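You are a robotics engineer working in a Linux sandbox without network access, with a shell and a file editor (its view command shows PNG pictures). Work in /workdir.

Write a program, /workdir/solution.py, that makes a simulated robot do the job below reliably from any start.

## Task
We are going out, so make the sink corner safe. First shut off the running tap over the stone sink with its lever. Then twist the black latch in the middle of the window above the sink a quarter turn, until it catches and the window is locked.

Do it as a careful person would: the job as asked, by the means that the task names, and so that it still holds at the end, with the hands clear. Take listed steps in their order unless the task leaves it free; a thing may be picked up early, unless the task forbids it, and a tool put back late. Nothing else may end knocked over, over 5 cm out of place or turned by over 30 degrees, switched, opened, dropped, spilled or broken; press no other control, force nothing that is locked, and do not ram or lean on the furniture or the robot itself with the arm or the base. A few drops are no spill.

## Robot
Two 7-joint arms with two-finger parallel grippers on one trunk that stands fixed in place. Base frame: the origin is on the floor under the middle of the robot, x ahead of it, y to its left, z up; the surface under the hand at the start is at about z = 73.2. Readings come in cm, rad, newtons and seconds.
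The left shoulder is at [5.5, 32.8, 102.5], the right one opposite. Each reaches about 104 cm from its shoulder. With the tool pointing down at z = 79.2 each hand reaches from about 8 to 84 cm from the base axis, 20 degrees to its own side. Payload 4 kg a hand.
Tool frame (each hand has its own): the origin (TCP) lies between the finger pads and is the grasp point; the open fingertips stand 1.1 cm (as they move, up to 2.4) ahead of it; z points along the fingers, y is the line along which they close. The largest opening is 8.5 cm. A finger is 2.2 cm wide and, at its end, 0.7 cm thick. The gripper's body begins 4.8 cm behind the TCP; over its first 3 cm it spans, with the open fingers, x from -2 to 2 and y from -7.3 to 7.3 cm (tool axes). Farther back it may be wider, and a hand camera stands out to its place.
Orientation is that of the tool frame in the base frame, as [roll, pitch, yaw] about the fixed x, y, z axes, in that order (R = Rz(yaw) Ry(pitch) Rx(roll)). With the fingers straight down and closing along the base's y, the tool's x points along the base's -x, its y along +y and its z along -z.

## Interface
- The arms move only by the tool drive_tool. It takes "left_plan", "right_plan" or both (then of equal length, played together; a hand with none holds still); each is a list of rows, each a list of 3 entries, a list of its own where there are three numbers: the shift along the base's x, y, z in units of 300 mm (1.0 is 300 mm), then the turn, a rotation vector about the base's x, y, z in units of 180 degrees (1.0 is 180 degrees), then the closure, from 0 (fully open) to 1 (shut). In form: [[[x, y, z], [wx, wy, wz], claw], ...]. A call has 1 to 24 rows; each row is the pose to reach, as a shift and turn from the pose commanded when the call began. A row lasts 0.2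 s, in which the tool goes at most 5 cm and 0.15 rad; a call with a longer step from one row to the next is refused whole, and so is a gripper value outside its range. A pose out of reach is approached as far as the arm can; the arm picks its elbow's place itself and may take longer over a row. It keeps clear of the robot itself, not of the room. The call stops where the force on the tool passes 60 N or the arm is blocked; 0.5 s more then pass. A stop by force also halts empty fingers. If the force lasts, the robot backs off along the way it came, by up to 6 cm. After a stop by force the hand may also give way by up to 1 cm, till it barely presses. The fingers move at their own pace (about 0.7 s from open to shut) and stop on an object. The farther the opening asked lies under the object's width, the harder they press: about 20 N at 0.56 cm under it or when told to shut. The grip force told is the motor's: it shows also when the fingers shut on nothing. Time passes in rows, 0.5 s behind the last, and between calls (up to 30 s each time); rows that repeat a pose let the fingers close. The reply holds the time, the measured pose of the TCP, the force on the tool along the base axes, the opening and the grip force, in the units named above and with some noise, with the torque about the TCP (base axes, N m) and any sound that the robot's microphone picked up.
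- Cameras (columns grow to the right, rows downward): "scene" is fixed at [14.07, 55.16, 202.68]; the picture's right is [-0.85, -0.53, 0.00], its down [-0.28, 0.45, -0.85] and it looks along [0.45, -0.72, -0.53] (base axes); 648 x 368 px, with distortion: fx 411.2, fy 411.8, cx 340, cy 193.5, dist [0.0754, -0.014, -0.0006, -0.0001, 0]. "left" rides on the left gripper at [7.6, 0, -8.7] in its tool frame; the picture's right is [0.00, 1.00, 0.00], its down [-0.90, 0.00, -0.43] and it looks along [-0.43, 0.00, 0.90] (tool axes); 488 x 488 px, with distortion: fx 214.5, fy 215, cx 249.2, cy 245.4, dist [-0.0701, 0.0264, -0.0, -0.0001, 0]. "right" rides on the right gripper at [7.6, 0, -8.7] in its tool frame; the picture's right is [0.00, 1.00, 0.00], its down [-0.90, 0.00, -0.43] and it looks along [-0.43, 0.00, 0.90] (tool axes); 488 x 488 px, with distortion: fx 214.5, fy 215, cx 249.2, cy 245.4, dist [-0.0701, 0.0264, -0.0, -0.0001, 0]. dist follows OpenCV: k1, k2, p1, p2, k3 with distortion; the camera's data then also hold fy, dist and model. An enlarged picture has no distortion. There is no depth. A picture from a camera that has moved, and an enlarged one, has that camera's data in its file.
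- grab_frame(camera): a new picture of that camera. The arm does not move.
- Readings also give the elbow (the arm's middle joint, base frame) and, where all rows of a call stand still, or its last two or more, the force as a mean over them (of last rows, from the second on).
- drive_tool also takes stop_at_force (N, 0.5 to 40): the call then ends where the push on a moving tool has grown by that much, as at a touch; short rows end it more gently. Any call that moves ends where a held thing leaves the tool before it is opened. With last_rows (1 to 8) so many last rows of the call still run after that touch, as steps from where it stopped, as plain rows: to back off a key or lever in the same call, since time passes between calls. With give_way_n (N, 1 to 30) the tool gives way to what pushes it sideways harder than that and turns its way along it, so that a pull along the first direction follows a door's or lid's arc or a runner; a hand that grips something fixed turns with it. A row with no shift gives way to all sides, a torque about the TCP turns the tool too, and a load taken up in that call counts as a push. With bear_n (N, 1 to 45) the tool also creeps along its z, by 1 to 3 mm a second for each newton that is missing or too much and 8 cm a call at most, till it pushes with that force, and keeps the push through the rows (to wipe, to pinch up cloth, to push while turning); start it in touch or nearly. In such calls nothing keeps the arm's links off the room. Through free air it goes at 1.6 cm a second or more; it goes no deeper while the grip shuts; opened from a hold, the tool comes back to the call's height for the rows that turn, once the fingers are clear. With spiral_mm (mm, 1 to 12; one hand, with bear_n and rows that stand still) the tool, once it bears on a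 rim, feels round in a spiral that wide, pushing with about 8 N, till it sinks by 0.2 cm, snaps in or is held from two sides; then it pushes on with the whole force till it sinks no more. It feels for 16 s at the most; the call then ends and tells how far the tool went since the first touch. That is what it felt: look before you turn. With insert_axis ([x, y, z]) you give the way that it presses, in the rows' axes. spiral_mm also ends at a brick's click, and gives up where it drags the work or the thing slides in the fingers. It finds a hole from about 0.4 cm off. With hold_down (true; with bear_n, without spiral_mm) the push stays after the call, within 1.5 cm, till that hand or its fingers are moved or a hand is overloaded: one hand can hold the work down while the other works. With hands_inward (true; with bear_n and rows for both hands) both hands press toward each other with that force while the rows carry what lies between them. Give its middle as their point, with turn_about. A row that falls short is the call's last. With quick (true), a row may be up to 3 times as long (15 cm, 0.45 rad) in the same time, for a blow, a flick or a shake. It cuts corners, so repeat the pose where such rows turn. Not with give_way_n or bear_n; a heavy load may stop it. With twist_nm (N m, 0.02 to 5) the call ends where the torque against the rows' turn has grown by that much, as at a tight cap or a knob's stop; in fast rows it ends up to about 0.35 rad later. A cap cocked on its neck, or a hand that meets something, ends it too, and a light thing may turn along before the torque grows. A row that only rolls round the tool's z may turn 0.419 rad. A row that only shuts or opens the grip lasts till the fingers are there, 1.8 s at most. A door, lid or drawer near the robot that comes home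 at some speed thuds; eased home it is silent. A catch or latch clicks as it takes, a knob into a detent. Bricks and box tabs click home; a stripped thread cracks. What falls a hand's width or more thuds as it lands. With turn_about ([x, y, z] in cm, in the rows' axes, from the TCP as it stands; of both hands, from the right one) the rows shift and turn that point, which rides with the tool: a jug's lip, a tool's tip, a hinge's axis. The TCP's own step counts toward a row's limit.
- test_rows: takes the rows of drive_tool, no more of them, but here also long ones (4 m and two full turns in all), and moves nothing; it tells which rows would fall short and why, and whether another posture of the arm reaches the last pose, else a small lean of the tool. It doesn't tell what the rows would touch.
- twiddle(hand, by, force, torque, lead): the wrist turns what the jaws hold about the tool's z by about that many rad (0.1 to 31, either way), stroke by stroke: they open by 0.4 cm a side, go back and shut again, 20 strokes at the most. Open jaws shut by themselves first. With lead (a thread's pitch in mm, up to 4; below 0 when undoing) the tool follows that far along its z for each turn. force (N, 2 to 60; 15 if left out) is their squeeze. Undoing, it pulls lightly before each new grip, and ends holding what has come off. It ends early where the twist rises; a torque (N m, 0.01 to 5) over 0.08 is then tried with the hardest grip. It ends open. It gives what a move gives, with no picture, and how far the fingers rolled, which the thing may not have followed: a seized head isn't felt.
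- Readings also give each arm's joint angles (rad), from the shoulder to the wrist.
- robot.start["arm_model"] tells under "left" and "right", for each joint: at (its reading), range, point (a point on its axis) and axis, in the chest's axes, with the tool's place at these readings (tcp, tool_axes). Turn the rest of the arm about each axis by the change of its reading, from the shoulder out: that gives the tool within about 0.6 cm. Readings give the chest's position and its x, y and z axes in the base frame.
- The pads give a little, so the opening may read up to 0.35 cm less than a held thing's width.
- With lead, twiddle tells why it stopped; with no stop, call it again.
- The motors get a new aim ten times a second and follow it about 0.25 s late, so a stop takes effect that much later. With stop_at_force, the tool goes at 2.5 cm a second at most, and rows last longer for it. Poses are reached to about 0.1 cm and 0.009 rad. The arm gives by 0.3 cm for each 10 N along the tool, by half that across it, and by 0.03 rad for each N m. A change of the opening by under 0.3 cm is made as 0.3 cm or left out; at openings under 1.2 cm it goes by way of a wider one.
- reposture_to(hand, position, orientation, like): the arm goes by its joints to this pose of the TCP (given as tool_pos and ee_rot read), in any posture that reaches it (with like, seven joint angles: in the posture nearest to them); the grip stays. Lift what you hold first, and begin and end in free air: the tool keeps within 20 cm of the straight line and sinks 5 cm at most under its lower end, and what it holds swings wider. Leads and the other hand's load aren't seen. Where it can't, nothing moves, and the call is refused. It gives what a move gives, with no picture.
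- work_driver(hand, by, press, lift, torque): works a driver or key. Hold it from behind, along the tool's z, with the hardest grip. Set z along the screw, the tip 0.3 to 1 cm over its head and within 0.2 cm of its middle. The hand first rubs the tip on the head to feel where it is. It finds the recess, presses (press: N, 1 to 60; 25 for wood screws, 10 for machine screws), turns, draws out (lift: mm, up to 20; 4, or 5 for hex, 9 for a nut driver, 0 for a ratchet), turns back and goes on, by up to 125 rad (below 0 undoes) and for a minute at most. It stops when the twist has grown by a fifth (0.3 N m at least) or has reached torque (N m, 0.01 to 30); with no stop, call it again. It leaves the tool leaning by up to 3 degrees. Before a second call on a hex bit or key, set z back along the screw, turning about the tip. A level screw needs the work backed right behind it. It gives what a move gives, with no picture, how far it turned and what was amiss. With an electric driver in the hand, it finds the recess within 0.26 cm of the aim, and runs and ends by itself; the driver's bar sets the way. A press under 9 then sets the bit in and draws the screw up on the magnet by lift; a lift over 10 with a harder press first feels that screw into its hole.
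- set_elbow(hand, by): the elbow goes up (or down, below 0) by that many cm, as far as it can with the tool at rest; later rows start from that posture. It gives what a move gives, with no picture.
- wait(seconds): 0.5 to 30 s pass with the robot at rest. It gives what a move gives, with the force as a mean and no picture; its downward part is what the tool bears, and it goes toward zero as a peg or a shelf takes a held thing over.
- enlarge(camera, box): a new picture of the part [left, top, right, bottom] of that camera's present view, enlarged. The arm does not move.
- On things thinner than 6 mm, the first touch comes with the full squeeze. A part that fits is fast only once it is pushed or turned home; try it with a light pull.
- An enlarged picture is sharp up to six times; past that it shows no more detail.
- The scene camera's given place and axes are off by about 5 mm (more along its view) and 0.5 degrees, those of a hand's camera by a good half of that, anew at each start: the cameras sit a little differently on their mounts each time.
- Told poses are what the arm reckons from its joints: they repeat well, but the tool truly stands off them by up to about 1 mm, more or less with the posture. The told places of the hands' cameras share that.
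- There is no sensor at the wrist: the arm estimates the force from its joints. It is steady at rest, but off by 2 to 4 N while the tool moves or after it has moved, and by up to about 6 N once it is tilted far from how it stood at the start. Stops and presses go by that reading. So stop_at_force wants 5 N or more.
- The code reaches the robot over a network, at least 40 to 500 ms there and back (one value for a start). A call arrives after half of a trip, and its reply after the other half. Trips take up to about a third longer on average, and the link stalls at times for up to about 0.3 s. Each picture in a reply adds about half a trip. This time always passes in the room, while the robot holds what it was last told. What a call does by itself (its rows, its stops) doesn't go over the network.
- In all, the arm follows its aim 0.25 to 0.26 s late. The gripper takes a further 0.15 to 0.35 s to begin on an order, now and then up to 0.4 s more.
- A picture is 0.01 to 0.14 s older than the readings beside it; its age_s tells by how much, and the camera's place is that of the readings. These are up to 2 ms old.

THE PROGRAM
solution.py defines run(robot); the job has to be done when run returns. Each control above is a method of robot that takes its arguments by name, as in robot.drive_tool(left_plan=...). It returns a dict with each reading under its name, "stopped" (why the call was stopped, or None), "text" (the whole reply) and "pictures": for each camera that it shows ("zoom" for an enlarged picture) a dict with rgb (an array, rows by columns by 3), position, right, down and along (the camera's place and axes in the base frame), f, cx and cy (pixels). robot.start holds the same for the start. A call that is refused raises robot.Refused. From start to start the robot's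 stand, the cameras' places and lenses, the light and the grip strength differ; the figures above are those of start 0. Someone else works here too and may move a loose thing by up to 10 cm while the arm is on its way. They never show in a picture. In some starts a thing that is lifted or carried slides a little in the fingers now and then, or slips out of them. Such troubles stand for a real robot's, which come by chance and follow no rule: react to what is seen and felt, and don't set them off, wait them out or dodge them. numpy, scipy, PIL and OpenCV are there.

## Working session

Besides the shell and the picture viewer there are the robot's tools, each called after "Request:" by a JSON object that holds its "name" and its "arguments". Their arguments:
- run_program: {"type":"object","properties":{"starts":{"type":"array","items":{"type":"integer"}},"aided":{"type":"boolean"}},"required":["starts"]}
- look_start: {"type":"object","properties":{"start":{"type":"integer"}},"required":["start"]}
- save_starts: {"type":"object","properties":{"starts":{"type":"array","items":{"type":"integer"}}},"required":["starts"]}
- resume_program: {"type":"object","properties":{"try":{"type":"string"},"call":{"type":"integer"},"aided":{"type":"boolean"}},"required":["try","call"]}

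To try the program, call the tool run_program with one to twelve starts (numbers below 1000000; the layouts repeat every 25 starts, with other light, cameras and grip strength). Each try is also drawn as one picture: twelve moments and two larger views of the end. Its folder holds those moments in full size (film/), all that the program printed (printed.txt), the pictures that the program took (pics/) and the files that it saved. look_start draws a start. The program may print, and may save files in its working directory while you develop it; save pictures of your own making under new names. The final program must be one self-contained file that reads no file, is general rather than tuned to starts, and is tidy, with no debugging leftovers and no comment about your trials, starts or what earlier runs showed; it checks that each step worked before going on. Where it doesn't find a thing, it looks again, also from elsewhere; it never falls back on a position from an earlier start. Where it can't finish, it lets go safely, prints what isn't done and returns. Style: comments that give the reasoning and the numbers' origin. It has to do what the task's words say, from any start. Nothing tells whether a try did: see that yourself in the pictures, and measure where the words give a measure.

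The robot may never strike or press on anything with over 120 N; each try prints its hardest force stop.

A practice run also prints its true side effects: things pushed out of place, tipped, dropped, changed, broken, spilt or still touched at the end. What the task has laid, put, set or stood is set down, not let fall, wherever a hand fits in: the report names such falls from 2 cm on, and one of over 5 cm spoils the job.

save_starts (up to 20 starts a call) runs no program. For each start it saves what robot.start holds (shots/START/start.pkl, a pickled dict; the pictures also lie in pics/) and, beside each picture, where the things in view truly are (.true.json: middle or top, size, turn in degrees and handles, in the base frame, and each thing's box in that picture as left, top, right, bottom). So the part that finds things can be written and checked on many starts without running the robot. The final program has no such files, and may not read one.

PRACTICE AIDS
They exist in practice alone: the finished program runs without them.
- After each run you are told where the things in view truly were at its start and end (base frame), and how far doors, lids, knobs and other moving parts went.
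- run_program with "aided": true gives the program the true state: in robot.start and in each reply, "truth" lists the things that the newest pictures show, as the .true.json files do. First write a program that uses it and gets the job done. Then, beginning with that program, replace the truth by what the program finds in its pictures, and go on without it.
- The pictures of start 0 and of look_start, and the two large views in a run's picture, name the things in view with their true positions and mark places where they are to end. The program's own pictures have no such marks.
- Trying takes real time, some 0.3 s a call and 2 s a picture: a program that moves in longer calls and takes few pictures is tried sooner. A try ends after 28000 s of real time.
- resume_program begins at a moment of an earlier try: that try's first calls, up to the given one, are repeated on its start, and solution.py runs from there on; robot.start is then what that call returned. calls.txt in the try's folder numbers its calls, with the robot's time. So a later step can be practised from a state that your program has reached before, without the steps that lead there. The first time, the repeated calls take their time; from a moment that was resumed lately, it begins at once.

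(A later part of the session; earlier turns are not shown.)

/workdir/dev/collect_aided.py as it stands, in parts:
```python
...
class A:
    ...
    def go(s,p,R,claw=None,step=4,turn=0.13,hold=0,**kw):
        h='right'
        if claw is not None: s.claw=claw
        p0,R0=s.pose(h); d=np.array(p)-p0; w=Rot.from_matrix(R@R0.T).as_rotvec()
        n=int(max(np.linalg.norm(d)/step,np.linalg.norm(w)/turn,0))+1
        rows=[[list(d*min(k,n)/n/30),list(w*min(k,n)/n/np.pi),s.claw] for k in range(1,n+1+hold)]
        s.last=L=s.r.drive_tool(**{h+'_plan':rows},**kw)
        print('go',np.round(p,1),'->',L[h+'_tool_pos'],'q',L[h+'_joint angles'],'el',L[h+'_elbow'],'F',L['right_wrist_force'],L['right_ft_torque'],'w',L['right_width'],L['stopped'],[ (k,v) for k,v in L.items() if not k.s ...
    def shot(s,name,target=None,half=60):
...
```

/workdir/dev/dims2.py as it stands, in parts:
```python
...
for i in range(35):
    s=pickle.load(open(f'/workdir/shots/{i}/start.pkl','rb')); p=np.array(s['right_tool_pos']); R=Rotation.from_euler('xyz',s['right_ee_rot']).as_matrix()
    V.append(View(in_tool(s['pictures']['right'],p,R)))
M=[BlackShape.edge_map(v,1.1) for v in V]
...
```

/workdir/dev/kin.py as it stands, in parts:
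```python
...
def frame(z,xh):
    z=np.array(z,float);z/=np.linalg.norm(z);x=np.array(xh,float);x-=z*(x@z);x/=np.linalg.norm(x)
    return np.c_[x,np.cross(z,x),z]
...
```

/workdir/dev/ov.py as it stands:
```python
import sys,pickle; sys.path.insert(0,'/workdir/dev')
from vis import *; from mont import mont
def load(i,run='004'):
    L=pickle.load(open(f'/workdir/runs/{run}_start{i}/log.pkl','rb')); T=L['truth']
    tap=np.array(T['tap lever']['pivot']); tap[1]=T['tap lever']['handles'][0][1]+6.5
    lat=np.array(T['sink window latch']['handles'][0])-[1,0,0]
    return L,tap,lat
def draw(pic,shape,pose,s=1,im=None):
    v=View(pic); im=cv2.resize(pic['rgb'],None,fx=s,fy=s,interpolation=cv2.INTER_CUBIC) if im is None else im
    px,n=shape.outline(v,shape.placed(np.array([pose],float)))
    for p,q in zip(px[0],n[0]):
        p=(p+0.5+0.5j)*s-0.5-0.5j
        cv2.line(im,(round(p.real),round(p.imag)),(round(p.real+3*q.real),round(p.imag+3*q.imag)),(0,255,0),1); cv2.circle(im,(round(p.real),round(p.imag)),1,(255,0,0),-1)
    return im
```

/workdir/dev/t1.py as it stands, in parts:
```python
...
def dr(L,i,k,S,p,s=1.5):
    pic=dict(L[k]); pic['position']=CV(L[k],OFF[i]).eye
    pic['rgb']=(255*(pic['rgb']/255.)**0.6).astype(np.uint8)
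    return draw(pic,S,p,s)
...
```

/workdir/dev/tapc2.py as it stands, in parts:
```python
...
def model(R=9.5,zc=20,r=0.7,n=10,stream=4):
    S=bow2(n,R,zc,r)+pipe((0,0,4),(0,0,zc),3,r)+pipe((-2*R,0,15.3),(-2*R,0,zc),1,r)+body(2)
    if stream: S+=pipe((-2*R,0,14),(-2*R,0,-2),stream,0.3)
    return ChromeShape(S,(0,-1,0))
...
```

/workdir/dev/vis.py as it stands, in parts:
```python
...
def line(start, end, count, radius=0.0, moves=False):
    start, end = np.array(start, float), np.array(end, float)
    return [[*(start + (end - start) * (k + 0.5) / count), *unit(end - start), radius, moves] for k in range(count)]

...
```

View /workdir/m.png

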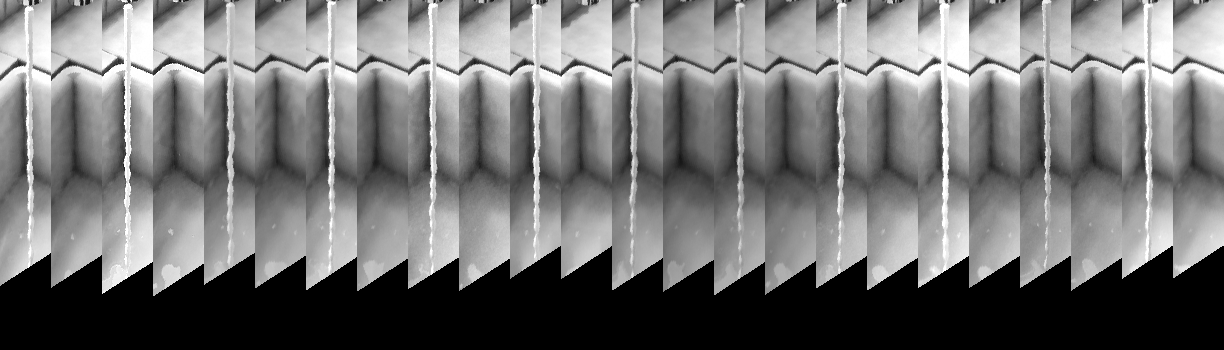

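```bash
cd /workdir && cat > solution.py <<'EOF'
"""Shut the running tap by its lever, then lock the window above it by its latch.

The right arm does both; the left one stays where it is. Each fitting is found by
matching a wire model of it to two pictures of the right hand's camera, first from
afar and then close up. The same fit tells afterwards how its handle stands.

Lengths are in cm and angles in degrees unless noted. A fitting's pose is
[x, y, z, yaw, angle]: its origin in the base frame, its turn about the vertical,
and how far its handle stands from shut. Its own x points into the wall, y left, z up.
"""
import cv2
import numpy as np
from scipy.spatial.transform import Rotation

YAW, ANGLE = 3, 4
BASE = np.zeros(5)
TRIES = 3


class Failed(Exception):
    """A step can't be finished."""


# ---------------------------------------------------------------- geometry

def unit(v):
    return v / np.linalg.norm(v, axis=-1, keepdims=True)


def grid(*ranges):
    return np.stack(np.meshgrid(*ranges), axis=-1).reshape(-1, len(ranges)).astype(float)


def at(pose, offset):
    """A point (or points) given in a fitting's own axes, in the base frame."""
    return pose[:3] + np.asarray(offset) @ Rotation.from_euler("z", pose[YAW], degrees=True).as_matrix().T


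def aim(pose, yaw, pitch, roll):
    """Tool axes with the fingers turned left by yaw and up by pitch from a fitting's x.

    The hand camera is below the fingers at roll 0 and to their right at roll -90.
    """
    level = np.array([[0, 0, 1], [0, 1, 0], [-1, 0, 0]])
    return Rotation.from_euler("ZYX", [pose[YAW] + yaw, -pitch, roll], degrees=True).as_matrix() @ level


# ---------------------------------------------------------------- pictures
# Pixels and directions in a picture are complex numbers: column + 1j * row.

class View:
    """A picture and the camera that took it; offset corrects the camera's told place."""

    def __init__(self, picture, offset=(0, 0, 0)):
        self.axes = np.array([picture[k] for k in ("right", "down", "along")], float)
        self.eye = picture["position"] + np.asarray(offset) @ self.axes
        self.fx, self.fy = picture["f"], picture.get("fy", picture["f"])
        self.centre = complex(picture["cx"], picture["cy"])
        self.k1, self.k2 = picture.get("dist", (0, 0))[:2]
        self.rgb = picture["rgb"]
        self.grey = cv2.cvtColor(self.rgb, cv2.COLOR_RGB2GRAY).astype(np.float32)

    def project(self, points):
        p = (points - self.eye) @ self.axes.T
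        depth = np.maximum(p[..., 2], 1.0)
        x, y = p[..., 0] / depth, p[..., 1] / depth
        r2 = x * x + y * y
        return self.centre + (self.fx * x + 1j * self.fy * y) * (1 + r2 * (self.k1 + self.k2 * r2))

    def pixels_per_cm(self, point):
        # Nothing of interest is nearer than the fingertips, 10 cm from the lens.
        return self.fx / max((point - self.eye) @ self.axes[2], 10.0)


def blurred(image, sigma):
    if np.iscomplexobj(image):
        return blurred(image.real.copy(), sigma) + 1j * blurred(image.imag.copy(), sigma)
    return cv2.GaussianBlur(image, (0, 0), sigma)


def slope(image):
    down, right = np.gradient(image)
    return right + 1j * down


def sample(image, pixels):
    """The picture's values at these pixels, 0 outside it."""
    u, v = np.rint(pixels.real).astype(int), np.rint(pixels.imag).astype(int)
    inside = (u >= 0) & (v >= 0) & (u < image.shape[1]) & (v < image.shape[0])
    return image[v * inside, u * inside] * inside


# ---------------------------------------------------------------- wire models
# A model is a list of edge samples: point, tangent, pipe radius, turns with the handle.

def edges(corners, spacing, radius=0.0, turns=False):
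    samples = []
    for start, end in zip(np.array(corners[:-1], float), np.array(corners[1:], float)):
        count = max(1, round(np.linalg.norm(end - start) / spacing))
        samples += [[*(start + (end - start) * (k + 0.5) / count), *unit(end - start), radius, turns]
                    for k in range(count)]
    return samples


def pipe(corners, spacing, radius, turns=False):
    return edges(corners, spacing, radius, turns) + edges(corners, spacing, -radius, turns)


def plate(x, y0, y1, z0, z1, spacing, turns=False):
    return edges([(x, y0, z0), (x, y1, z0), (x, y1, z1), (x, y0, z1), (x, y0, z0)], spacing, turns=turns)


class Model:
    """A wire model whose handle turns about `axis`. A fit under least_score is no find."""

    def __init__(self, samples, least_score, axis=(1, 0, 0)):
        s = np.array(samples, float)
        self.points, self.tangents, self.radii, self.turns = s[:, :3], s[:, 3:6], s[:, 6:7], s[:, 7:] > 0
        self.least_score, self.axis = least_score, np.array(axis, float)

    def scores(self, views, edge_maps, poses, combine):
        """For each pose, how well the outline lies on edges of its own direction (1 at best)."""
        yaw = Rotation.from_euler("z", poses[:, [YAW]], degrees=True)
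        handle = yaw * Rotation.from_rotvec(poses[:, [ANGLE]] * self.axis, degrees=True)
        fixed, turned = yaw.inv().as_matrix(), handle.inv().as_matrix()
        points, tangents = (np.where(self.turns, v @ turned, v @ fixed) for v in (self.points, self.tangents))
        points += poses[:, None, :3]
        agreement = []
        for view, edge_map in zip(views, edge_maps):
            rim = points + self.radii * unit(np.cross(tangents, points - view.eye))
            pixels = view.project(rim)
            along = view.project(rim + 0.1 * tangents) - pixels
            outward = -1j * along / (abs(along) + 1e-9)
            agreement.append((sample(edge_map, pixels) * outward.conj() ** self.symmetry).real)
        return combine(agreement, axis=0).mean(axis=1)

    def fit(self, views, guesses, spread, blurs, combine=np.mean):
        """The best pose near the guesses, or None.

        The 20 best poses breed 400 more, within a spread that shrinks while the
        edges are blurred less and less (blurs, in cm at the thing).
        """
        random = np.random.default_rng(0)
        poses, spread = guesses, np.array(spread, float)
        for blur in blurs:
            middle = poses[:, :3].mean(axis=0)
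            edge_maps = [self.edge_map(view, blur * view.pixels_per_cm(middle)) for view in views]
            for _ in range(5):
                batches = np.array_split(poses, 1 + len(poses) // 2000)
                scores = np.concatenate([self.scores(views, edge_maps, b, combine) for b in batches])
                best = poses[np.argsort(-scores)[:20]]
                poses = np.vstack([best, random.choice(best, 400) + spread * random.normal(size=(400, 5))])
                spread *= 0.8
        return best[0] if scores.max() >= self.least_score else None


class ChromeModel(Model):
    """Chrome mirrors the room in streaks along its pipes, light or dark: only their direction counts."""
    symmetry = 2

    @staticmethod
    def edge_map(view, sigma):
        # Squaring makes opposite slopes alike; slopes under 4 % a pixel count as grain.
        g = slope(blurred(np.log(view.grey + 20), 0.8))
        return blurred(g * g, sigma) / (blurred(abs(g) ** 2, sigma) + 0.04 ** 2)


class BlackModel(Model):
    """A black part is darker inside its outline than outside, in any light."""
    symmetry = 1

    @staticmethod
    def edge_map(view, sigma):
        # Cutting off at the median keeps the bright panes from making edges.
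        g = slope(blurred(np.minimum(view.grey / np.median(view.grey), 1), sigma)) * sigma
        return g / (abs(g) + 0.15)


# The sizes below are measured on close pictures of the fittings. Each least score
# lies between what the fitting itself and what the room's clutter reach.

# Tap: the origin is where the hub's axis meets the body's. The hub sticks out to the
# right, the lever stands on it, upright when shut, and the spout bows to the front.
LEVER_FOOT, LEVER_TIP, LEVER_RADIUS = np.array([0, -6.0, 2.2]), np.array([0, -6.55, 10.2]), 0.5
NOZZLE = np.array([-19.2, 0, 15.3])


def tap_body(spacing):
    return pipe([(0, 0, -3.6), (0, 0, 2.6)], spacing, 2.1) + pipe([(0, -2.6, 0), (0, -7.3, 0)], spacing, 1.7)


def spout():
    # From afar the streaks show, at 0.7 cm from the pipe's middle, rather than its rim.
    bow = [(-9.6 + 9.6 * np.cos(a), 0, 19.7 + 9.6 * np.sin(a)) for a in np.linspace(0, np.pi, 11)]
    return pipe([(0, 0, 4), *bow, NOZZLE], 5, 0.7)


TAP_FAR = ChromeModel(spout() + tap_body(2.7), least_score=0.36)
TAP_NEAR = ChromeModel(pipe([LEVER_FOOT, LEVER_TIP], 0.5, LEVER_RADIUS, turns=True) + tap_body(0.7)
                       + pipe([(0, 0, 4.4), (0, 0, 13)], 1.0, 1.0), least_score=0.42, axis=(0, -1, 0))

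# Latch: the origin is the middle of its T-bar. Locked, the bar is upright and the
# tongue behind it points left into the keeper; unlocked, the tongue points up.
BAR_THICKNESS = 1.6


def latch_parts(spacing):
    bar = plate(-0.45, -0.65, 0.65, -2.9, 2.9, spacing, turns=True)
    tongue = (edges([(2.5, 1.5, -0.9), (2.5, 7.3, -0.9)], spacing, turns=True)
              + edges([(2.5, 7.3, 0.9), (2.5, 1.5, 0.9)], spacing, turns=True))
    keeper = plate(1.55, 4.2, 7.45, -3.6, 1.15, spacing)
    rod_socket = plate(1.75, 0.1, 2.85, -13.2, -10.4, spacing)
    return bar + tongue + keeper + rod_socket


LATCH_FAR = BlackModel(latch_parts(1.5), least_score=0.2)
LATCH_NEAR = BlackModel(latch_parts(0.5), least_score=0.25)


def finger_outline(side):
    # An open finger's end as the hand camera sees it, in the tool frame.
    inner, outer = 4.27 * side, 5.05 * side
    corners = [(-0.97, inner, -2.2), (-0.97, inner, 0.9), (0.97, inner, 0.9), (0.97, outer, 0.9), (0.97, outer, 0.2)]
    return edges(corners[::side], 0.1)


FINGERS = BlackModel(finger_outline(1) + finger_outline(-1), least_score=0.3)


# ---------------------------------------------------------------- the arm

OPEN, AJAR, SHUT = 0.0, 0.45, 1.0  # ajar: 4.7 cm, which leaves 1.5 cm on each side of the T-bar


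class Arm:
    """The right arm and its camera."""

    def __init__(self, robot):
        self.robot, self.reading, self.claw = robot, robot.start, OPEN
        self.camera_offset = self.measure_camera_offset(robot.start["pictures"]["right"])

    @property
    def position(self):
        return np.array(self.reading["right_tool_pos"])

    @property
    def axes(self):
        return Rotation.from_euler("xyz", self.reading["right_ee_rot"]).as_matrix()

    def measure_camera_offset(self, picture):
        """The camera sits some 3 mm off its told place; its view of the open fingers shows which way."""
        view = View(picture)
        view.eye, view.axes = (view.eye - self.position) @ self.axes, view.axes @ self.axes
        fingers = FINGERS.fit([view], np.zeros((1, 5)), [0.4, 0.4, 0.4, 0, 0], [0.4, 0.2, 0.1, 0.06])
        return np.zeros(3) if fingers is None else -view.axes @ fingers[:3]

    def drive(self, position, axes, claw=None, step=4.0, turn=0.13, rest=0, **limits):
        """Go straight to a pose and stay `rest` rows there; True if something stopped the tool.

        step (cm) and turn (rad) are per row of 0.2 s; the robot allows 5 and 0.15, and 24 rows.
        """
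        if claw is not None:
            self.claw = claw
        shift = position - self.position
        twist = Rotation.from_matrix(axes @ self.axes.T).as_rotvec()
        count = min(int(max(np.linalg.norm(shift) / step, np.linalg.norm(twist) / turn)) + 1, 24 - rest)
        shares = np.minimum(np.arange(1, count + rest + 1) / count, 1)
        rows = [[(share * shift / 30).tolist(), (share * twist / np.pi).tolist(), self.claw] for share in shares]
        self.reading = self.robot.drive_tool(right_plan=rows, **limits)
        return self.reading["stopped"] is not None

    def move(self, position, axes, **options):
        """A move through free air. If it meets something, the arm goes back and gives up."""
        came_from = self.position, self.axes
        if self.drive(position, axes, **options):
            reason = self.reading["stopped"]
            self.drive(*came_from, step=2)
            raise Failed(f"the arm was stopped on its way: {reason}")

    def is_at(self, position):
        # Poses in reach are met to 0.1 cm; 0.4 cm is what lever and latch would still forgive.
        return np.linalg.norm(self.position - position) < 0.4

    def set_fingers(self, claw):
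        # They begin up to 0.75 s late and need up to 0.7 s: four rows and the 0.5 s behind them.
        self.drive(self.position, self.axes, claw, rest=4)

    def stand(self, pose, stance):
        """Take up a stance (place, yaw, pitch, roll) that is given relative to a fitting."""
        place, *angles = stance
        self.move(at(pose, place), aim(pose, *angles), claw=OPEN)

    def look(self, pose, stance, focus=None):
        """A view from a stance; with a focus, enlarged to the 10 cm around that point of the fitting."""
        self.stand(pose, stance)
        view = View(self.robot.grab_frame(camera="right")["pictures"]["right"], self.camera_offset)
        if focus is None:
            return view
        point = at(pose, focus)
        middle, half = view.project(point), 10 * view.pixels_per_cm(point)
        left, top = np.clip([middle.real - half, middle.imag - half], 0, len(view.grey) - 2 * half)
        box = [int(v) for v in (left, top, left + 2 * half, top + 2 * half)]
        return View(self.robot.enlarge(camera="right", box=box)["pictures"]["zoom"], self.camera_offset)


# ---------------------------------------------------------------- finding things
# Stances come in pairs, far enough apart to give depth. Later pairs are second opinions.

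def search(arm, name, model, anchor, stance_pairs, guesses, spread):
    """Find a fitting from afar. An edge counts only as far as both views show it."""
    for pair in stance_pairs:
        views = [arm.look(anchor, stance) for stance in pair]
        pose = model.fit(views, guesses, spread, [0.7, 0.4, 0.25], combine=np.min)
        if pose is not None:
            return pose
    raise Failed(f"the {name} wasn't found")


def measure(arm, name, model, pose, stance_pairs, focus, widest_angle):
    """Measure a found fitting's place (to about 0.2 cm) and its handle's angle close up."""
    guesses = np.array([[*pose[:ANGLE], angle] for angle in range(0, widest_angle + 1, 5)])
    for pair in stance_pairs:
        views = [arm.look(pose, stance, focus) for stance in pair]
        measured = model.fit(views, guesses, [1, 1, 1, 3, 6], [0.7, 0.4, 0.2, 0.1])
        if measured is not None:
            return measured
    raise Failed(f"the {name} couldn't be made out close up")


# ---------------------------------------------------------------- the tap

# In the base frame: above the hand's start and no farther forward, so short of the spout.
TAP_SEARCH = [(((37, -34, 126), 25, -35, 0), ((37, -16, 126), 5, -35, 0)),
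              (((35, -12, 133), 20, -35, 0), ((35, -28, 133), 35, -35, 0)),
              (((35, -40, 130), 15, -35, 0), ((35, -24, 130), -10, -35, 0))]
# From the tap: all on the lever's side, with the open hand 7 cm or more from the spout.
BESIDE_SPOUT = ((-27, -22, 30), 30, -40, 0)
BEFORE_LEVER = ((-16, -13.5, 16), 20, -40, 0)
TAP_CLOSE = [(((-13, -19, 16), 40, -40, 0), BEFORE_LEVER),
             (((-11, -21, 19), 50, -45, 0), ((-15, -14, 20), 25, -50, 0))]


def find_tap(arm):
    # All that the right hand can reach over a counter, up to 10 degrees out of square.
    guesses = grid(np.arange(52, 90, 2), np.arange(-50, 20, 1.5), np.arange(80, 111, 2), [-10, 0, 10], [0])
    return search(arm, "tap", TAP_FAR, BASE, TAP_SEARCH, guesses, [1, 1, 1, 4, 0])


def measure_tap(arm, tap):
    return measure(arm, "tap", TAP_NEAR, tap, TAP_CLOSE, focus=(0, -4.5, 4), widest_angle=40)


def push_lever(arm, tap):
    """Push the lever back against its stop with the shut fingertips."""
    # From the right and from above, clear of spout and sink, with the camera on the far side.
    axes = aim(tap, 20, -35, -90)
    forward, upward = axes[:, 2], -axes[:, 1]
    # Touch the rod 2 cm under its tip: a long lever arm, but no slipping over the end.
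    spot = LEVER_TIP - 2 * unit(LEVER_TIP - LEVER_FOOT)

    def touching(angle, gap=0.0):
        rod = Rotation.from_rotvec(angle * TAP_NEAR.axis, degrees=True).apply(spot)
        # The shut tips stand 2.4 cm ahead of the TCP; the upper one's edge, 0.7 cm up, leads.
        return at(tap, rod - [LEVER_RADIUS + gap, 0, 0]) - 2.4 * forward - 0.7 * upward

    clear = touching(tap[ANGLE], gap=2) - 4 * forward
    ready = touching(tap[ANGLE], gap=1)
    arm.stand(tap, BEFORE_LEVER)
    arm.move(clear, axes, claw=SHUT)
    try:
        arm.move(ready, axes, step=1.5)
        # The lever slides at about 6 N and the force reads up to 4 N off, so 16 N means it is
        # held. The last degrees go slowly, as a stop acts 0.25 s late, and aim past upright.
        if arm.is_at(ready) and not arm.drive(touching(4), axes, step=0.2, stop_at_force=16):
            arm.drive(touching(-12), axes, step=0.12, stop_at_force=12)
    finally:
        arm.drive(clear, axes, step=2)
    arm.stand(tap, BEFORE_LEVER)


def water_runs(arm, tap):
    """Whether a light thread hangs under the nozzle, where the darker basin lies behind it."""
    view = arm.look(tap, BESIDE_SPOUT)
    plumb_line = at(tap, NOZZLE - np.outer(np.arange(10, 25, 0.1), [0, 0, 1]))
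    sideways = np.outer(np.arange(-2.5, 2.5, 0.1), unit(np.cross([0, 0, 1], plumb_line[0] - view.eye)))
    # Water differs most from the yellowish stone in blue. The strip has 1 mm a pixel.
    blue = np.log(view.rgb[..., 2].astype(np.float32) + 20)
    strip = blurred(sample(blue, view.project(plumb_line[:, None] + sideways)), 1.5)
    ridge = strip[:, 7:-7] - np.maximum(strip[:, :-14], strip[:, 14:])
    # The full stream is a third lighter than what lies 7 mm beside it; bare stone has no such line.
    return np.median(ridge, axis=0).max() > 0.05


def shut_tap(arm):
    tap = find_tap(arm)
    arm.stand(tap, BESIDE_SPOUT)
    tap = measure_tap(arm, tap)
    for _ in range(TRIES):
        push_lever(arm, tap)
        tap = measure_tap(arm, tap)
        # The fit tells the lever's angle to about 2 degrees.
        if not water_runs(arm, tap) and tap[ANGLE] < 3:
            return tap
    raise Failed("the lever didn't stop the water")


# ---------------------------------------------------------------- the latch

# From the tap: the hand rises beside the spout and crosses well over its 31 cm.
LATCH_SEARCH = [(((-26, -22, 55), 20, 0, 0), ((-24, -6, 60), 0, 0, 0)),
                (((-22, -2, 68), 0, 10, 0), ((-22, -18, 68), 20, 10, 0)),
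                (((-25, -25, 48), 25, -10, 0), ((-24, -8, 48), 0, -10, 0))]
# From the latch: the camera on the right, as for the grip.
LATCH_CLOSE = [(((-13, 9, 0), 0, 0, -90), ((-13, 0, 0), 0, 0, -90)),
               (((-16, 10, -3), 0, 0, -90), ((-16, -2, -3), 0, 0, -90))]
CLEAR_OF_WINDOW = ((-25, -3, -5), 0, 0, -90)


def find_latch(arm, tap):
    # The window is in the wall behind the tap, and its middle is over the sink.
    places = at(tap, grid(np.arange(-8, 15, 2), np.arange(-25, 26), np.arange(35, 95)))
    guesses = np.c_[places, np.tile([tap[YAW], 90], (len(places), 1))]
    return search(arm, "latch", LATCH_FAR, tap, LATCH_SEARCH, guesses, [1, 0.6, 0.6, 3, 10])


def measure_latch(arm, latch):
    return measure(arm, "latch", LATCH_NEAR, latch, LATCH_CLOSE, focus=(0, 1, 0), widest_angle=90)


def turn_latch(arm, latch):
    """Take the T-bar by its flat sides and turn the tongue into the keeper."""
    def holding(angle):
        # The camera swings from the right to the top, which keeps the wrist inside its range.
        return aim(latch, 0, 0, angle - 180)

    # The tips reach 2.4 cm past the TCP: from here they cover the bar and end 1 cm short of the tongue.
    grip = at(latch, (-1.2, 0, 0))
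    axes = holding(latch[ANGLE])
    arm.move(at(latch, (-13, 0, 0)), axes, claw=AJAR)
    arm.move(at(latch, (-7, 0, 0)), axes)
    try:
        if arm.drive(grip, axes, step=0.5, stop_at_force=10) or not arm.is_at(grip):
            return
        arm.set_fingers(SHUT)
        if abs(arm.reading["right_width"] - BAR_THICKNESS) > 0.4:
            return
        # The latch turns at about 0.3 N m, so 0.6 more is its stop. The last degrees go
        # slowly and aim 6 past locked, which the give of wrist and pads takes up.
        arm.drive(grip, holding(min(latch[ANGLE], 10)), turn=0.08, rest=2, twist_nm=0.6)
        arm.drive(grip, holding(-6), turn=0.02, rest=2, twist_nm=0.6)
    finally:
        arm.set_fingers(AJAR)
        arm.drive(arm.position - 12 * arm.axes[:, 2], arm.axes, step=1.5)


def lock_window(arm, tap):
    latch = measure_latch(arm, find_latch(arm, tap))
    for _ in range(TRIES):
        turn_latch(arm, latch)
        latch = measure_latch(arm, latch)
        # The fit tells the latch's angle to about 2 degrees.
        if latch[ANGLE] < 4:
            return latch
    raise Failed("the latch didn't turn home")


def run(robot):
    to_do = ["shut the tap", "lock the window", "draw the hand back"]
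    try:
        arm = Arm(robot)
        tap = shut_tap(arm)
        to_do.pop(0)
        latch = lock_window(arm, tap)
        to_do.pop(0)
        arm.stand(latch, CLEAR_OF_WINDOW)
        print("Done: the tap is shut and the window is locked.")
    except (Failed, robot.Refused) as trouble:
        print(f"Not done: {', '.join(to_do)} ({trouble}).")
EOF
cp solution.py dev/v1.py
cat > dev/offl.py <<'EOF'
import sys,pickle,time; sys.path.insert(0,'/workdir'); sys.path.insert(0,'/workdir/dev')
import numpy as np, solution as S
from ov import load
np.set_printoptions(precision=2,suppress=True,linewidth=190)
OFF=pickle.load(open('/workdir/dev/off.pkl','rb'))
last=[0]; o=S.Model.scores
def sc(self,*a):
    r=o(self,*a); last[0]=r.max(); return r
S.Model.scores=sc
class R: pass
def arm(i):
    r=R(); r.start=pickle.load(open(f'/workdir/shots/{i}/start.pkl','rb')); return S.Arm(r)
if __name__=='__main__':
    E=[]
    for i in range(35):
        a=arm(i); E.append([*(a.camera_offset+OFF[i]),last[0]])
    print('cal',np.mean(E,0),np.std(E,0),np.min(E,0),np.max(E,0))
    Z={}
    for i in range(1,13):
        L,tap,lat=load(i); lat=lat+[1,0,0]; a=arm(i); q=[]
        a.look=lambda *x:S.View(L[q.pop(0)],a.camera_offset)
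        def rec(k,f,keys,true):
            q[:]=keys; t=time.time(); p=f(); Z.setdefault(k,[]).append([*(p-true),last[0],time.time()-t]); return p
        p=rec('tapfar',lambda:S.find_tap(a),'AB',[*tap,0,0])
        p=rec('tap',lambda:S.measure_tap(a,p),['Cz','Dz'],[*tap,0,20])
        q[:]=['S','S2']; w=S.water_runs(a,p),S.water_runs(a,p); assert w==(True,False)
        p=rec('tap2',lambda:S.measure_tap(a,p),['C2z','D2z'],[*tap,0,0])
        l=rec('latfar',lambda:S.find_latch(a,p),'GH',[*lat,0,90])
        l=rec('lat',lambda:S.measure_latch(a,l),['Jz','Kz'],[*lat,0,90])
        l=rec('lat2',lambda:S.measure_latch(a,l),['Oz','J2z'],[*lat,0,0])
    for k,E in Z.items(): print(k,'mean',np.mean(E,0),'\n     min ',np.min(E,0),'\n     max ',np.max(E,0))
EOF
time python3 dev/offl.py
```

```text
cal [-0.    0.    0.02  0.53] [0.01 0.01 0.01 0.02] [-0.01 -0.02 -0.01  0.49] [0.01 0.02 0.06 0.57]
tapfar mean [-0.39  0.03  0.45  0.45  0.    0.48  0.52] 
     min  [-0.83 -0.28 -0.35 -0.58  0.    0.43  0.45] 
     max  [-0.08  0.37  0.97  1.64  0.    0.54  0.62]
tap mean [ 0.09  0.15 -0.25  1.81  1.78  0.56  0.24] 
     min  [-0.14 -0.14 -0.58  0.32  0.78  0.51  0.21] 
     max  [0.27 0.31 0.05 3.41 3.25 0.61 0.26]
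tap2 mean [ 0.01  0.05  0.03 -1.58 -1.65  0.57  0.25] 
     min  [-0.13 -0.25 -0.43 -3.35 -2.64  0.53  0.24] 
     max  [0.15 0.31 0.4  0.71 0.15 0.62 0.27]
latfar mean [-0.04  0.09 -0.25 -2.01 -1.03  0.35  0.49] 
     min  [-0.28 -0.1  -0.86 -3.02 -2.2   0.33  0.44] 
     max  [ 0.2   0.29  0.2  -0.45  0.88  0.37  0.55]
lat mean [ 0.2  -0.02 -0.01  1.95 -0.73  0.43  0.28] 
     min  [ 0.07 -0.24 -0.18  1.01 -0.96  0.41  0.26] 
     max  [ 0.35  0.13  0.17  3.14 -0.1   0.44  0.3 ]
lat2 mean [-0.05 -0.01  0.03  1.5   0.01  0.37  0.28] 
     min  [-0.42 -0.11 -0.1   0.55 -1.29  0.29  0.25] 
     max  [0.13 0.13 0.13 2.27 0.96 0.39 0.29]
real	0m34.167s
user	0m32.245s
sys	0m1.838s
```

Request:
{"name": "run_program", "arguments": {"starts": [100,101,102]}}

```text
start 100: the program ran to its end; ended at 98 s after 51 calls; force stops 0; side effects: none; picture: runs/006_start100/film.png
truly, at the start (base frame, cm): tap lever middle [65.3, -13.0, 95.0], turned to 20.0 degrees (shut 0.0, open 40.0); sink window latch middle [69.1, -9.9, 160.2], turned to 90.0 degrees (shut 0.0, open 90.0); mixer tap spout middle [58.2, -7.0, 115.2], turned to 0.0 degrees (shut 0.0, open 60.0); sponge middle [66.5, -41.0, 89.8]
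truly, at the end (base frame, cm): tap lever middle [66.0, -13.0, 95.1], turned to -0.0 degrees (shut 0.0, open 40.0); sink window latch middle [69.1, -8.8, 158.9], turned to 0.1 degrees (shut 0.0, open 90.0); sink window lower locking rod middle [71.4, -8.5, 150.6], slid to 0.0 (shut -0.1, open 2.8); mixer tap spout middle [58.2, -7.0, 115.2], turned to 0.0 degrees (shut 0.0, open 60.0)
truly, parts that move: tap lever turns from 0 (shut) to 40 (open) degrees: 20 at the start, -0 to 20 on the way, -0 at the end; sink window latch turns from 0 (shut) to 90 (open) degrees: 90 at the start, 0.1 to 90 on the way, 0.1 at the end; mixer tap spout turns from 0 (shut) to 60 (open) degrees: 0 at the start, 0 to 0 on the way, 0 at the end; sink window lower locking rod slides from -1 (shut) to 28 (open) mm: 26 at the start, 0 to 26 on the way, 0 at the end
Done: the tap is shut and the window is locked.

start 101: the program ran to its end; ended at 73 s after 51 calls; force stops 0; side effects: none; picture: runs/006_start101/film.png
truly, at the start (base frame, cm): tap lever middle [65.3, -23.0, 95.0], turned to 20.0 degrees (shut 0.0, open 40.0); sink window latch middle [69.1, -19.9, 160.2], turned to 90.0 degrees (shut 0.0, open 90.0); mixer tap spout middle [58.2, -17.0, 115.2], turned to 0.0 degrees (shut 0.0, open 60.0); sponge middle [66.5, -51.0, 89.8]
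truly, at the end (base frame, cm): tap lever middle [66.0, -23.0, 95.1], turned to -0.0 degrees (shut 0.0, open 40.0); sink window latch middle [69.1, -18.8, 158.9], turned to 0.1 degrees (shut 0.0, open 90.0); sink window lower locking rod middle [71.4, -18.5, 150.6], slid to 0.0 (shut -0.1, open 2.8); mixer tap spout middle [58.2, -17.0, 115.2], turned to -0.0 degrees (shut 0.0, open 60.0)
truly, parts that move: tap lever turns from 0 (shut) to 40 (open) degrees: 20 at the start, -0 to 20 on the way, -0 at the end; sink window latch turns from 0 (shut) to 90 (open) degrees: 90 at the start, -0 to 90 on the way, 0.1 at the end; mixer tap spout turns from 0 (shut) to 60 (open) degrees: 0 at the start, 0 to 0 on the way, -0 at the end; sink window lower locking rod slides from -1 (shut) to 28 (open) mm: 26 at the start, -0 to 26 on the way, 0 at the end
Done: the tap is shut and the window is locked.

start 102: the program ran to its end; ended at 80 s after 51 calls; force stops 0; side effects: none; picture: runs/006_start102/film.png
truly, at the start (base frame, cm): tap lever middle [65.3, -18.0, 95.0], turned to 20.0 degrees (shut 0.0, open 40.0); sink window latch middle [69.1, -14.9, 160.2], turned to 90.0 degrees (shut 0.0, open 90.0); mixer tap spout middle [58.2, -12.0, 115.2], turned to 0.0 degrees (shut 0.0, open 60.0); sponge middle [66.5, -46.0, 89.8]
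truly, at the end (base frame, cm): tap lever middle [66.0, -18.0, 95.1], turned to -0.0 degrees (shut 0.0, open 40.0); sink window latch middle [69.1, -13.8, 158.9], turned to 0.1 degrees (shut 0.0, open 90.0); sink window lower locking rod middle [71.4, -13.5, 150.6], slid to 0.0 (shut -0.1, open 2.8); mixer tap spout middle [58.2, -12.0, 115.2], turned to -0.0 degrees (shut 0.0, open 60.0)
truly, parts that move: tap lever turns from 0 (shut) to 40 (open) degrees: 20 at the start, -0 to 20 on the way, -0 at the end; sink window latch turns from 0 (shut) to 90 (open) degrees: 90 at the start, 0.1 to 90 on the way, 0.1 at the end; mixer tap spout turns from 0 (shut) to 60 (open) degrees: 0 at the start, 0 to 0 on the way, -0 at the end; sink window lower locking rod slides from -1 (shut) to 28 (open) mm: 26 at the start, 0 to 26 on the way, 0 at the end
Done: the tap is shut and the window is locked.
```

View /workdir/runs/006_start100/film.png

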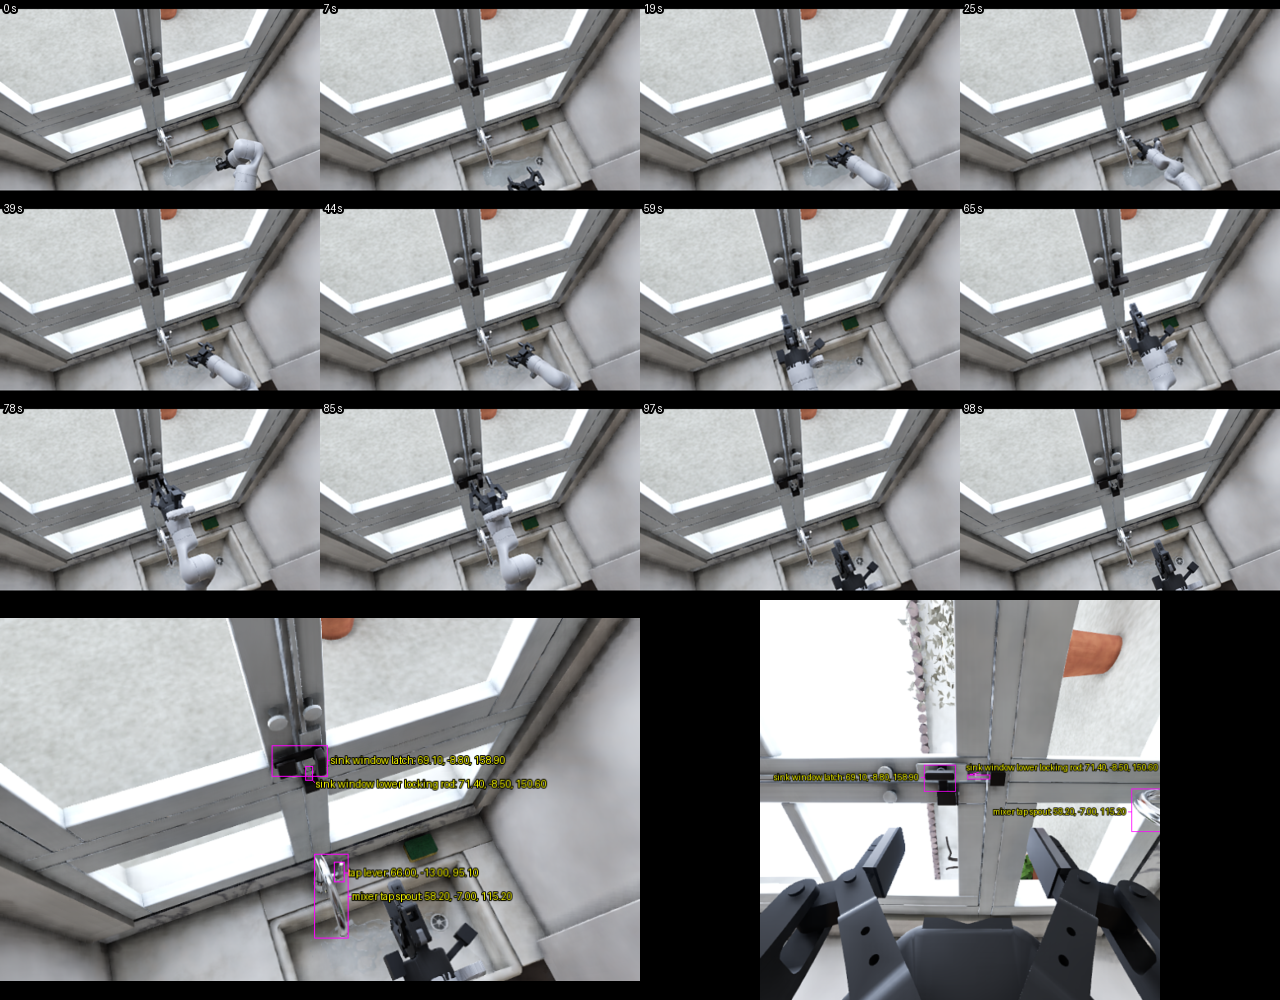

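```bash
cd /workdir && ls runs/006_start100 runs/006_start100/pics runs/006_start100/film && cut -c1-230 runs/006_start100/calls.txt
```

```text
runs/006_start100:
calls.txt
film
film.png
pics
printed.txt
solution.py

runs/006_start100/film:
00_0s.png
01_7s.png
02_19s.png
03_25s.png
04_39s.png
05_44s.png
06_59s.png
07_65s.png
08_78s.png
09_85s.png
10_97s.png
11_98s.png

runs/006_start100/pics:
000_left.json
000_left.png
000_right.json
000_right.png
000_scene.json
000_scene.png
002_right.json
002_right.png
005_right.json
005_right.png
009_right.json
009_right.png
010_zoom.json
010_zoom.png
012_right.json
012_right.png
013_zoom.json
013_zoom.png
026_right.json
026_right.png
027_zoom.json
027_zoom.png
029_right.json
029_right.png
031_zoom.json
031_zoom.png
033_right.json
033_right.png
036_right.json
036_right.png
038_right.json
038_right.png
041_right.json
041_right.png
042_zoom.json
042_zoom.png
044_right.json
044_right.png
045_zoom.json
045_zoom.png
060_right.json
060_right.png
061_zoom.json
061_zoom.png
063_right.json
063_right.png
064_zoom.json
064_zoom.png
1 2.9 s drive_tool
2 3.2 s grab_frame
3 6.7 s drive_tool
4 7.1 s grab_frame
5 10.2 s drive_tool
6 12.6 s drive_tool
7 13.0 s grab_frame
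8 13.6 s enlarge
9 15.4 s drive_tool
10 15.8 s grab_frame
11 16.4 s enlarge
12 18.7 s drive_tool
13 23.2 s drive_tool
14 24.9 s drive_tool
15 29.5 s drive_tool
16 32.6 s drive_tool
17 34.5 s drive_tool
18 38.9 s drive_tool
19 40.8 s drive_tool
20 41.2 s grab_frame
21 41.8 s enlarge
22 43.7 s drive_tool
23 44.1 s grab_frame
24 44.6 s enlarge
25 47.2 s drive_tool
26 47.6 s grab_frame
27 50.2 s drive_tool
28 50.7 s grab_frame
29 54.7 s drive_tool
30 55.1 s grab_frame
31 59.4 s drive_tool
32 59.9 s grab_frame
33 60.5 s enlarge
34 62.3 s drive_tool
35 62.6 s grab_frame
36 63.2 s enlarge
37 65.3 s drive_tool
38 66.8 s drive_tool
39 70.1 s drive_tool
40 72.6 s drive_tool
41 78.3 s drive_tool
42 81.5 s drive_tool
43 84.8 s drive_tool
44 87.7 s drive_tool
45 91.2 s drive_tool
46 91.6 s grab_frame
47 92.2 s enlarge
48 94.0 s drive_tool
49 94.4 s grab_frame
50 95.0 s enlarge
51 97.3 s drive_tool
```

```bash
cd /workdir && cat > dev/harness.py <<'EOF'


# ======== TEST HARNESS (development only) ========
LOG = open("log.txt", "w")
np.set_printoptions(precision=2, suppress=True, linewidth=220)
def note(*a): print(*a, file=LOG, flush=True)
_scores, _fit, _drive, _water = Model.scores, Model.fit, Arm.drive, water_runs
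_last = [0]
def _s(self, *a):
    r = _scores(self, *a); _last[0] = r.max(); return r
Model.scores = _s
_names = {id(v): k for k, v in list(globals().items()) if isinstance(v, Model)}
_count = {}
def _f(self, *a, **k):
    r = _fit(self, *a, **k); n = _names[id(self)]; _count[n] = _count.get(n, 0) + 1
    note("FIT", n, r, round(_last[0], 2))
    return None if _count[n] in SKIP.get(n, ()) else r
Model.fit = _f
_stage = {}
def _d(self, position, axes, *a, **k):
    key = (k.get("step"), k.get("turn"))
    _stage[key] = _stage.get(key, 0) + 1
    if SHORT and _stage[key] == 1:
        if key == (0.12, None) or key == (None, 0.02): note("SKIPPED", key); return True
        if key == (None, 0.08): axes = Rotation.from_rotvec(axes[:, 2] * 30, degrees=True).as_matrix() @ axes
    r = _drive(self, position, axes, *a, **k); L = self.reading
    err = np.degrees(Rotation.from_matrix(axes @ self.axes.T).magnitude())
    note("go", np.asarray(position), "err", self.position - position, round(err, 1), "F", L["right_wrist_force"], L["right_ft_torque"], "w", L["right_width"], "el", L["right_elbow"], "q", L["right_joint angles"], (L["stopped"] or "")[:60])
    return r
Arm.drive = _d
_median = np.median
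def water_runs(arm, tap):
    def m(x, **k):
        r = _median(x, **k)
        if k: note("RIDGE", round(float(r.max()), 3))
        return r
    np.median = m
    try: return _water(arm, tap)
    finally: np.median = _median
EOF
cat dev/v1.py dev/harness.py > solution.py
cat >> solution.py <<'EOF'
SKIP = {"TAP_FAR": (1, 2), "TAP_NEAR": (1, 3), "LATCH_FAR": (1, 2), "LATCH_NEAR": (1, 3)}
SHORT = True
EOF
```

```text
(no output)
```

Request:
{"name": "run_program", "arguments": {"starts": [103,104,105]}}

```text
start 103: the program ran to its end; ended at 149 s after 118 calls; force stops 0; side effects: none; picture: runs/007_start103/film.png
truly, at the start (base frame, cm): tap lever middle [65.3, -13.0, 95.0], turned to 20.0 degrees (shut 0.0, open 40.0); sink window latch middle [69.1, -9.9, 160.2], turned to 90.0 degrees (shut 0.0, open 90.0); mixer tap spout middle [58.2, -7.0, 115.2], turned to 0.0 degrees (shut 0.0, open 60.0); sponge middle [66.5, -41.0, 89.8]
truly, at the end (base frame, cm): tap lever middle [66.0, -13.0, 95.1], turned to -0.0 degrees (shut 0.0, open 40.0); sink window latch middle [69.1, -8.8, 158.9], turned to 0.0 degrees (shut 0.0, open 90.0); sink window lower locking rod middle [71.4, -8.5, 150.6], slid to 0.0 (shut -0.1, open 2.8); mixer tap spout middle [58.2, -7.0, 115.2], turned to -0.0 degrees (shut 0.0, open 60.0)
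truly, parts that move: tap lever turns from 0 (shut) to 40 (open) degrees: 20 at the start, -0 to 20 on the way, -0 at the end; sink window latch turns from 0 (shut) to 90 (open) degrees: 90 at the start, -0 to 90 on the way, 0 at the end; mixer tap spout turns from 0 (shut) to 60 (open) degrees: 0 at the start, 0 to 0 on the way, -0 at the end; sink window lower locking rod slides from -1 (shut) to 28 (open) mm: 26 at the start, -0 to 26 on the way, 0 at the end
Done: the tap is shut and the window is locked.

start 104: the program ran to its end; ended at 172 s after 118 calls; force stops 0; side effects: none; picture: runs/007_start104/film.png
truly, at the start (base frame, cm): tap lever middle [65.3, -23.0, 95.0], turned to 20.0 degrees (shut 0.0, open 40.0); sink window latch middle [69.1, -19.9, 160.2], turned to 90.0 degrees (shut 0.0, open 90.0); mixer tap spout middle [58.2, -17.0, 115.2], turned to 0.0 degrees (shut 0.0, open 60.0); sponge middle [66.5, -51.0, 89.8]
truly, at the end (base frame, cm): tap lever middle [66.0, -23.0, 95.1], turned to -0.0 degrees (shut 0.0, open 40.0); sink window latch middle [69.1, -18.8, 158.9], turned to 0.0 degrees (shut 0.0, open 90.0); sink window lower locking rod middle [71.4, -18.5, 150.6], slid to 0.0 (shut -0.1, open 2.8); mixer tap spout middle [58.2, -17.0, 115.2], turned to 0.0 degrees (shut 0.0, open 60.0)
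truly, parts that move: tap lever turns from 0 (shut) to 40 (open) degrees: 20 at the start, -0 to 20 on the way, -0 at the end; sink window latch turns from 0 (shut) to 90 (open) degrees: 90 at the start, -0 to 90 on the way, 0 at the end; mixer tap spout turns from 0 (shut) to 60 (open) degrees: 0 at the start, 0 to 0 on the way, 0 at the end; sink window lower locking rod slides from -1 (shut) to 28 (open) mm: 26 at the start, -0 to 26 on the way, 0 at the end
Done: the tap is shut and the window is locked.

start 105: the program ran to its end; ended at 141 s after 118 calls; force stops 0; side effects: none; picture: runs/007_start105/film.png
truly, at the start (base frame, cm): tap lever middle [65.3, -18.0, 95.0], turned to 20.0 degrees (shut 0.0, open 40.0); sink window latch middle [69.1, -14.9, 160.2], turned to 90.0 degrees (shut 0.0, open 90.0); mixer tap spout middle [58.2, -12.0, 115.2], turned to 0.0 degrees (shut 0.0, open 60.0); sponge middle [66.5, -46.0, 89.8]
truly, at the end (base frame, cm): tap lever middle [66.0, -18.0, 95.1], turned to -0.0 degrees (shut 0.0, open 40.0); sink window latch middle [69.1, -13.8, 158.9], turned to 0.2 degrees (shut 0.0, open 90.0); sink window lower locking rod middle [71.4, -13.5, 150.6], slid to 0.01 (shut -0.1, open 2.8); mixer tap spout middle [58.2, -12.0, 115.2], turned to 0.0 degrees (shut 0.0, open 60.0)
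truly, parts that move: tap lever turns from 0 (shut) to 40 (open) degrees: 20 at the start, -0 to 20 on the way, -0 at the end; sink window latch turns from 0 (shut) to 90 (open) degrees: 90 at the start, 0.2 to 90 on the way, 0.2 at the end; mixer tap spout turns from 0 (shut) to 60 (open) degrees: 0 at the start, 0 to 0 on the way, 0 at the end; sink window lower locking rod slides from -1 (shut) to 28 (open) mm: 26 at the start, 0.1 to 26 on the way, 0.1 at the end
Done: the tap is shut and the window is locked.
```

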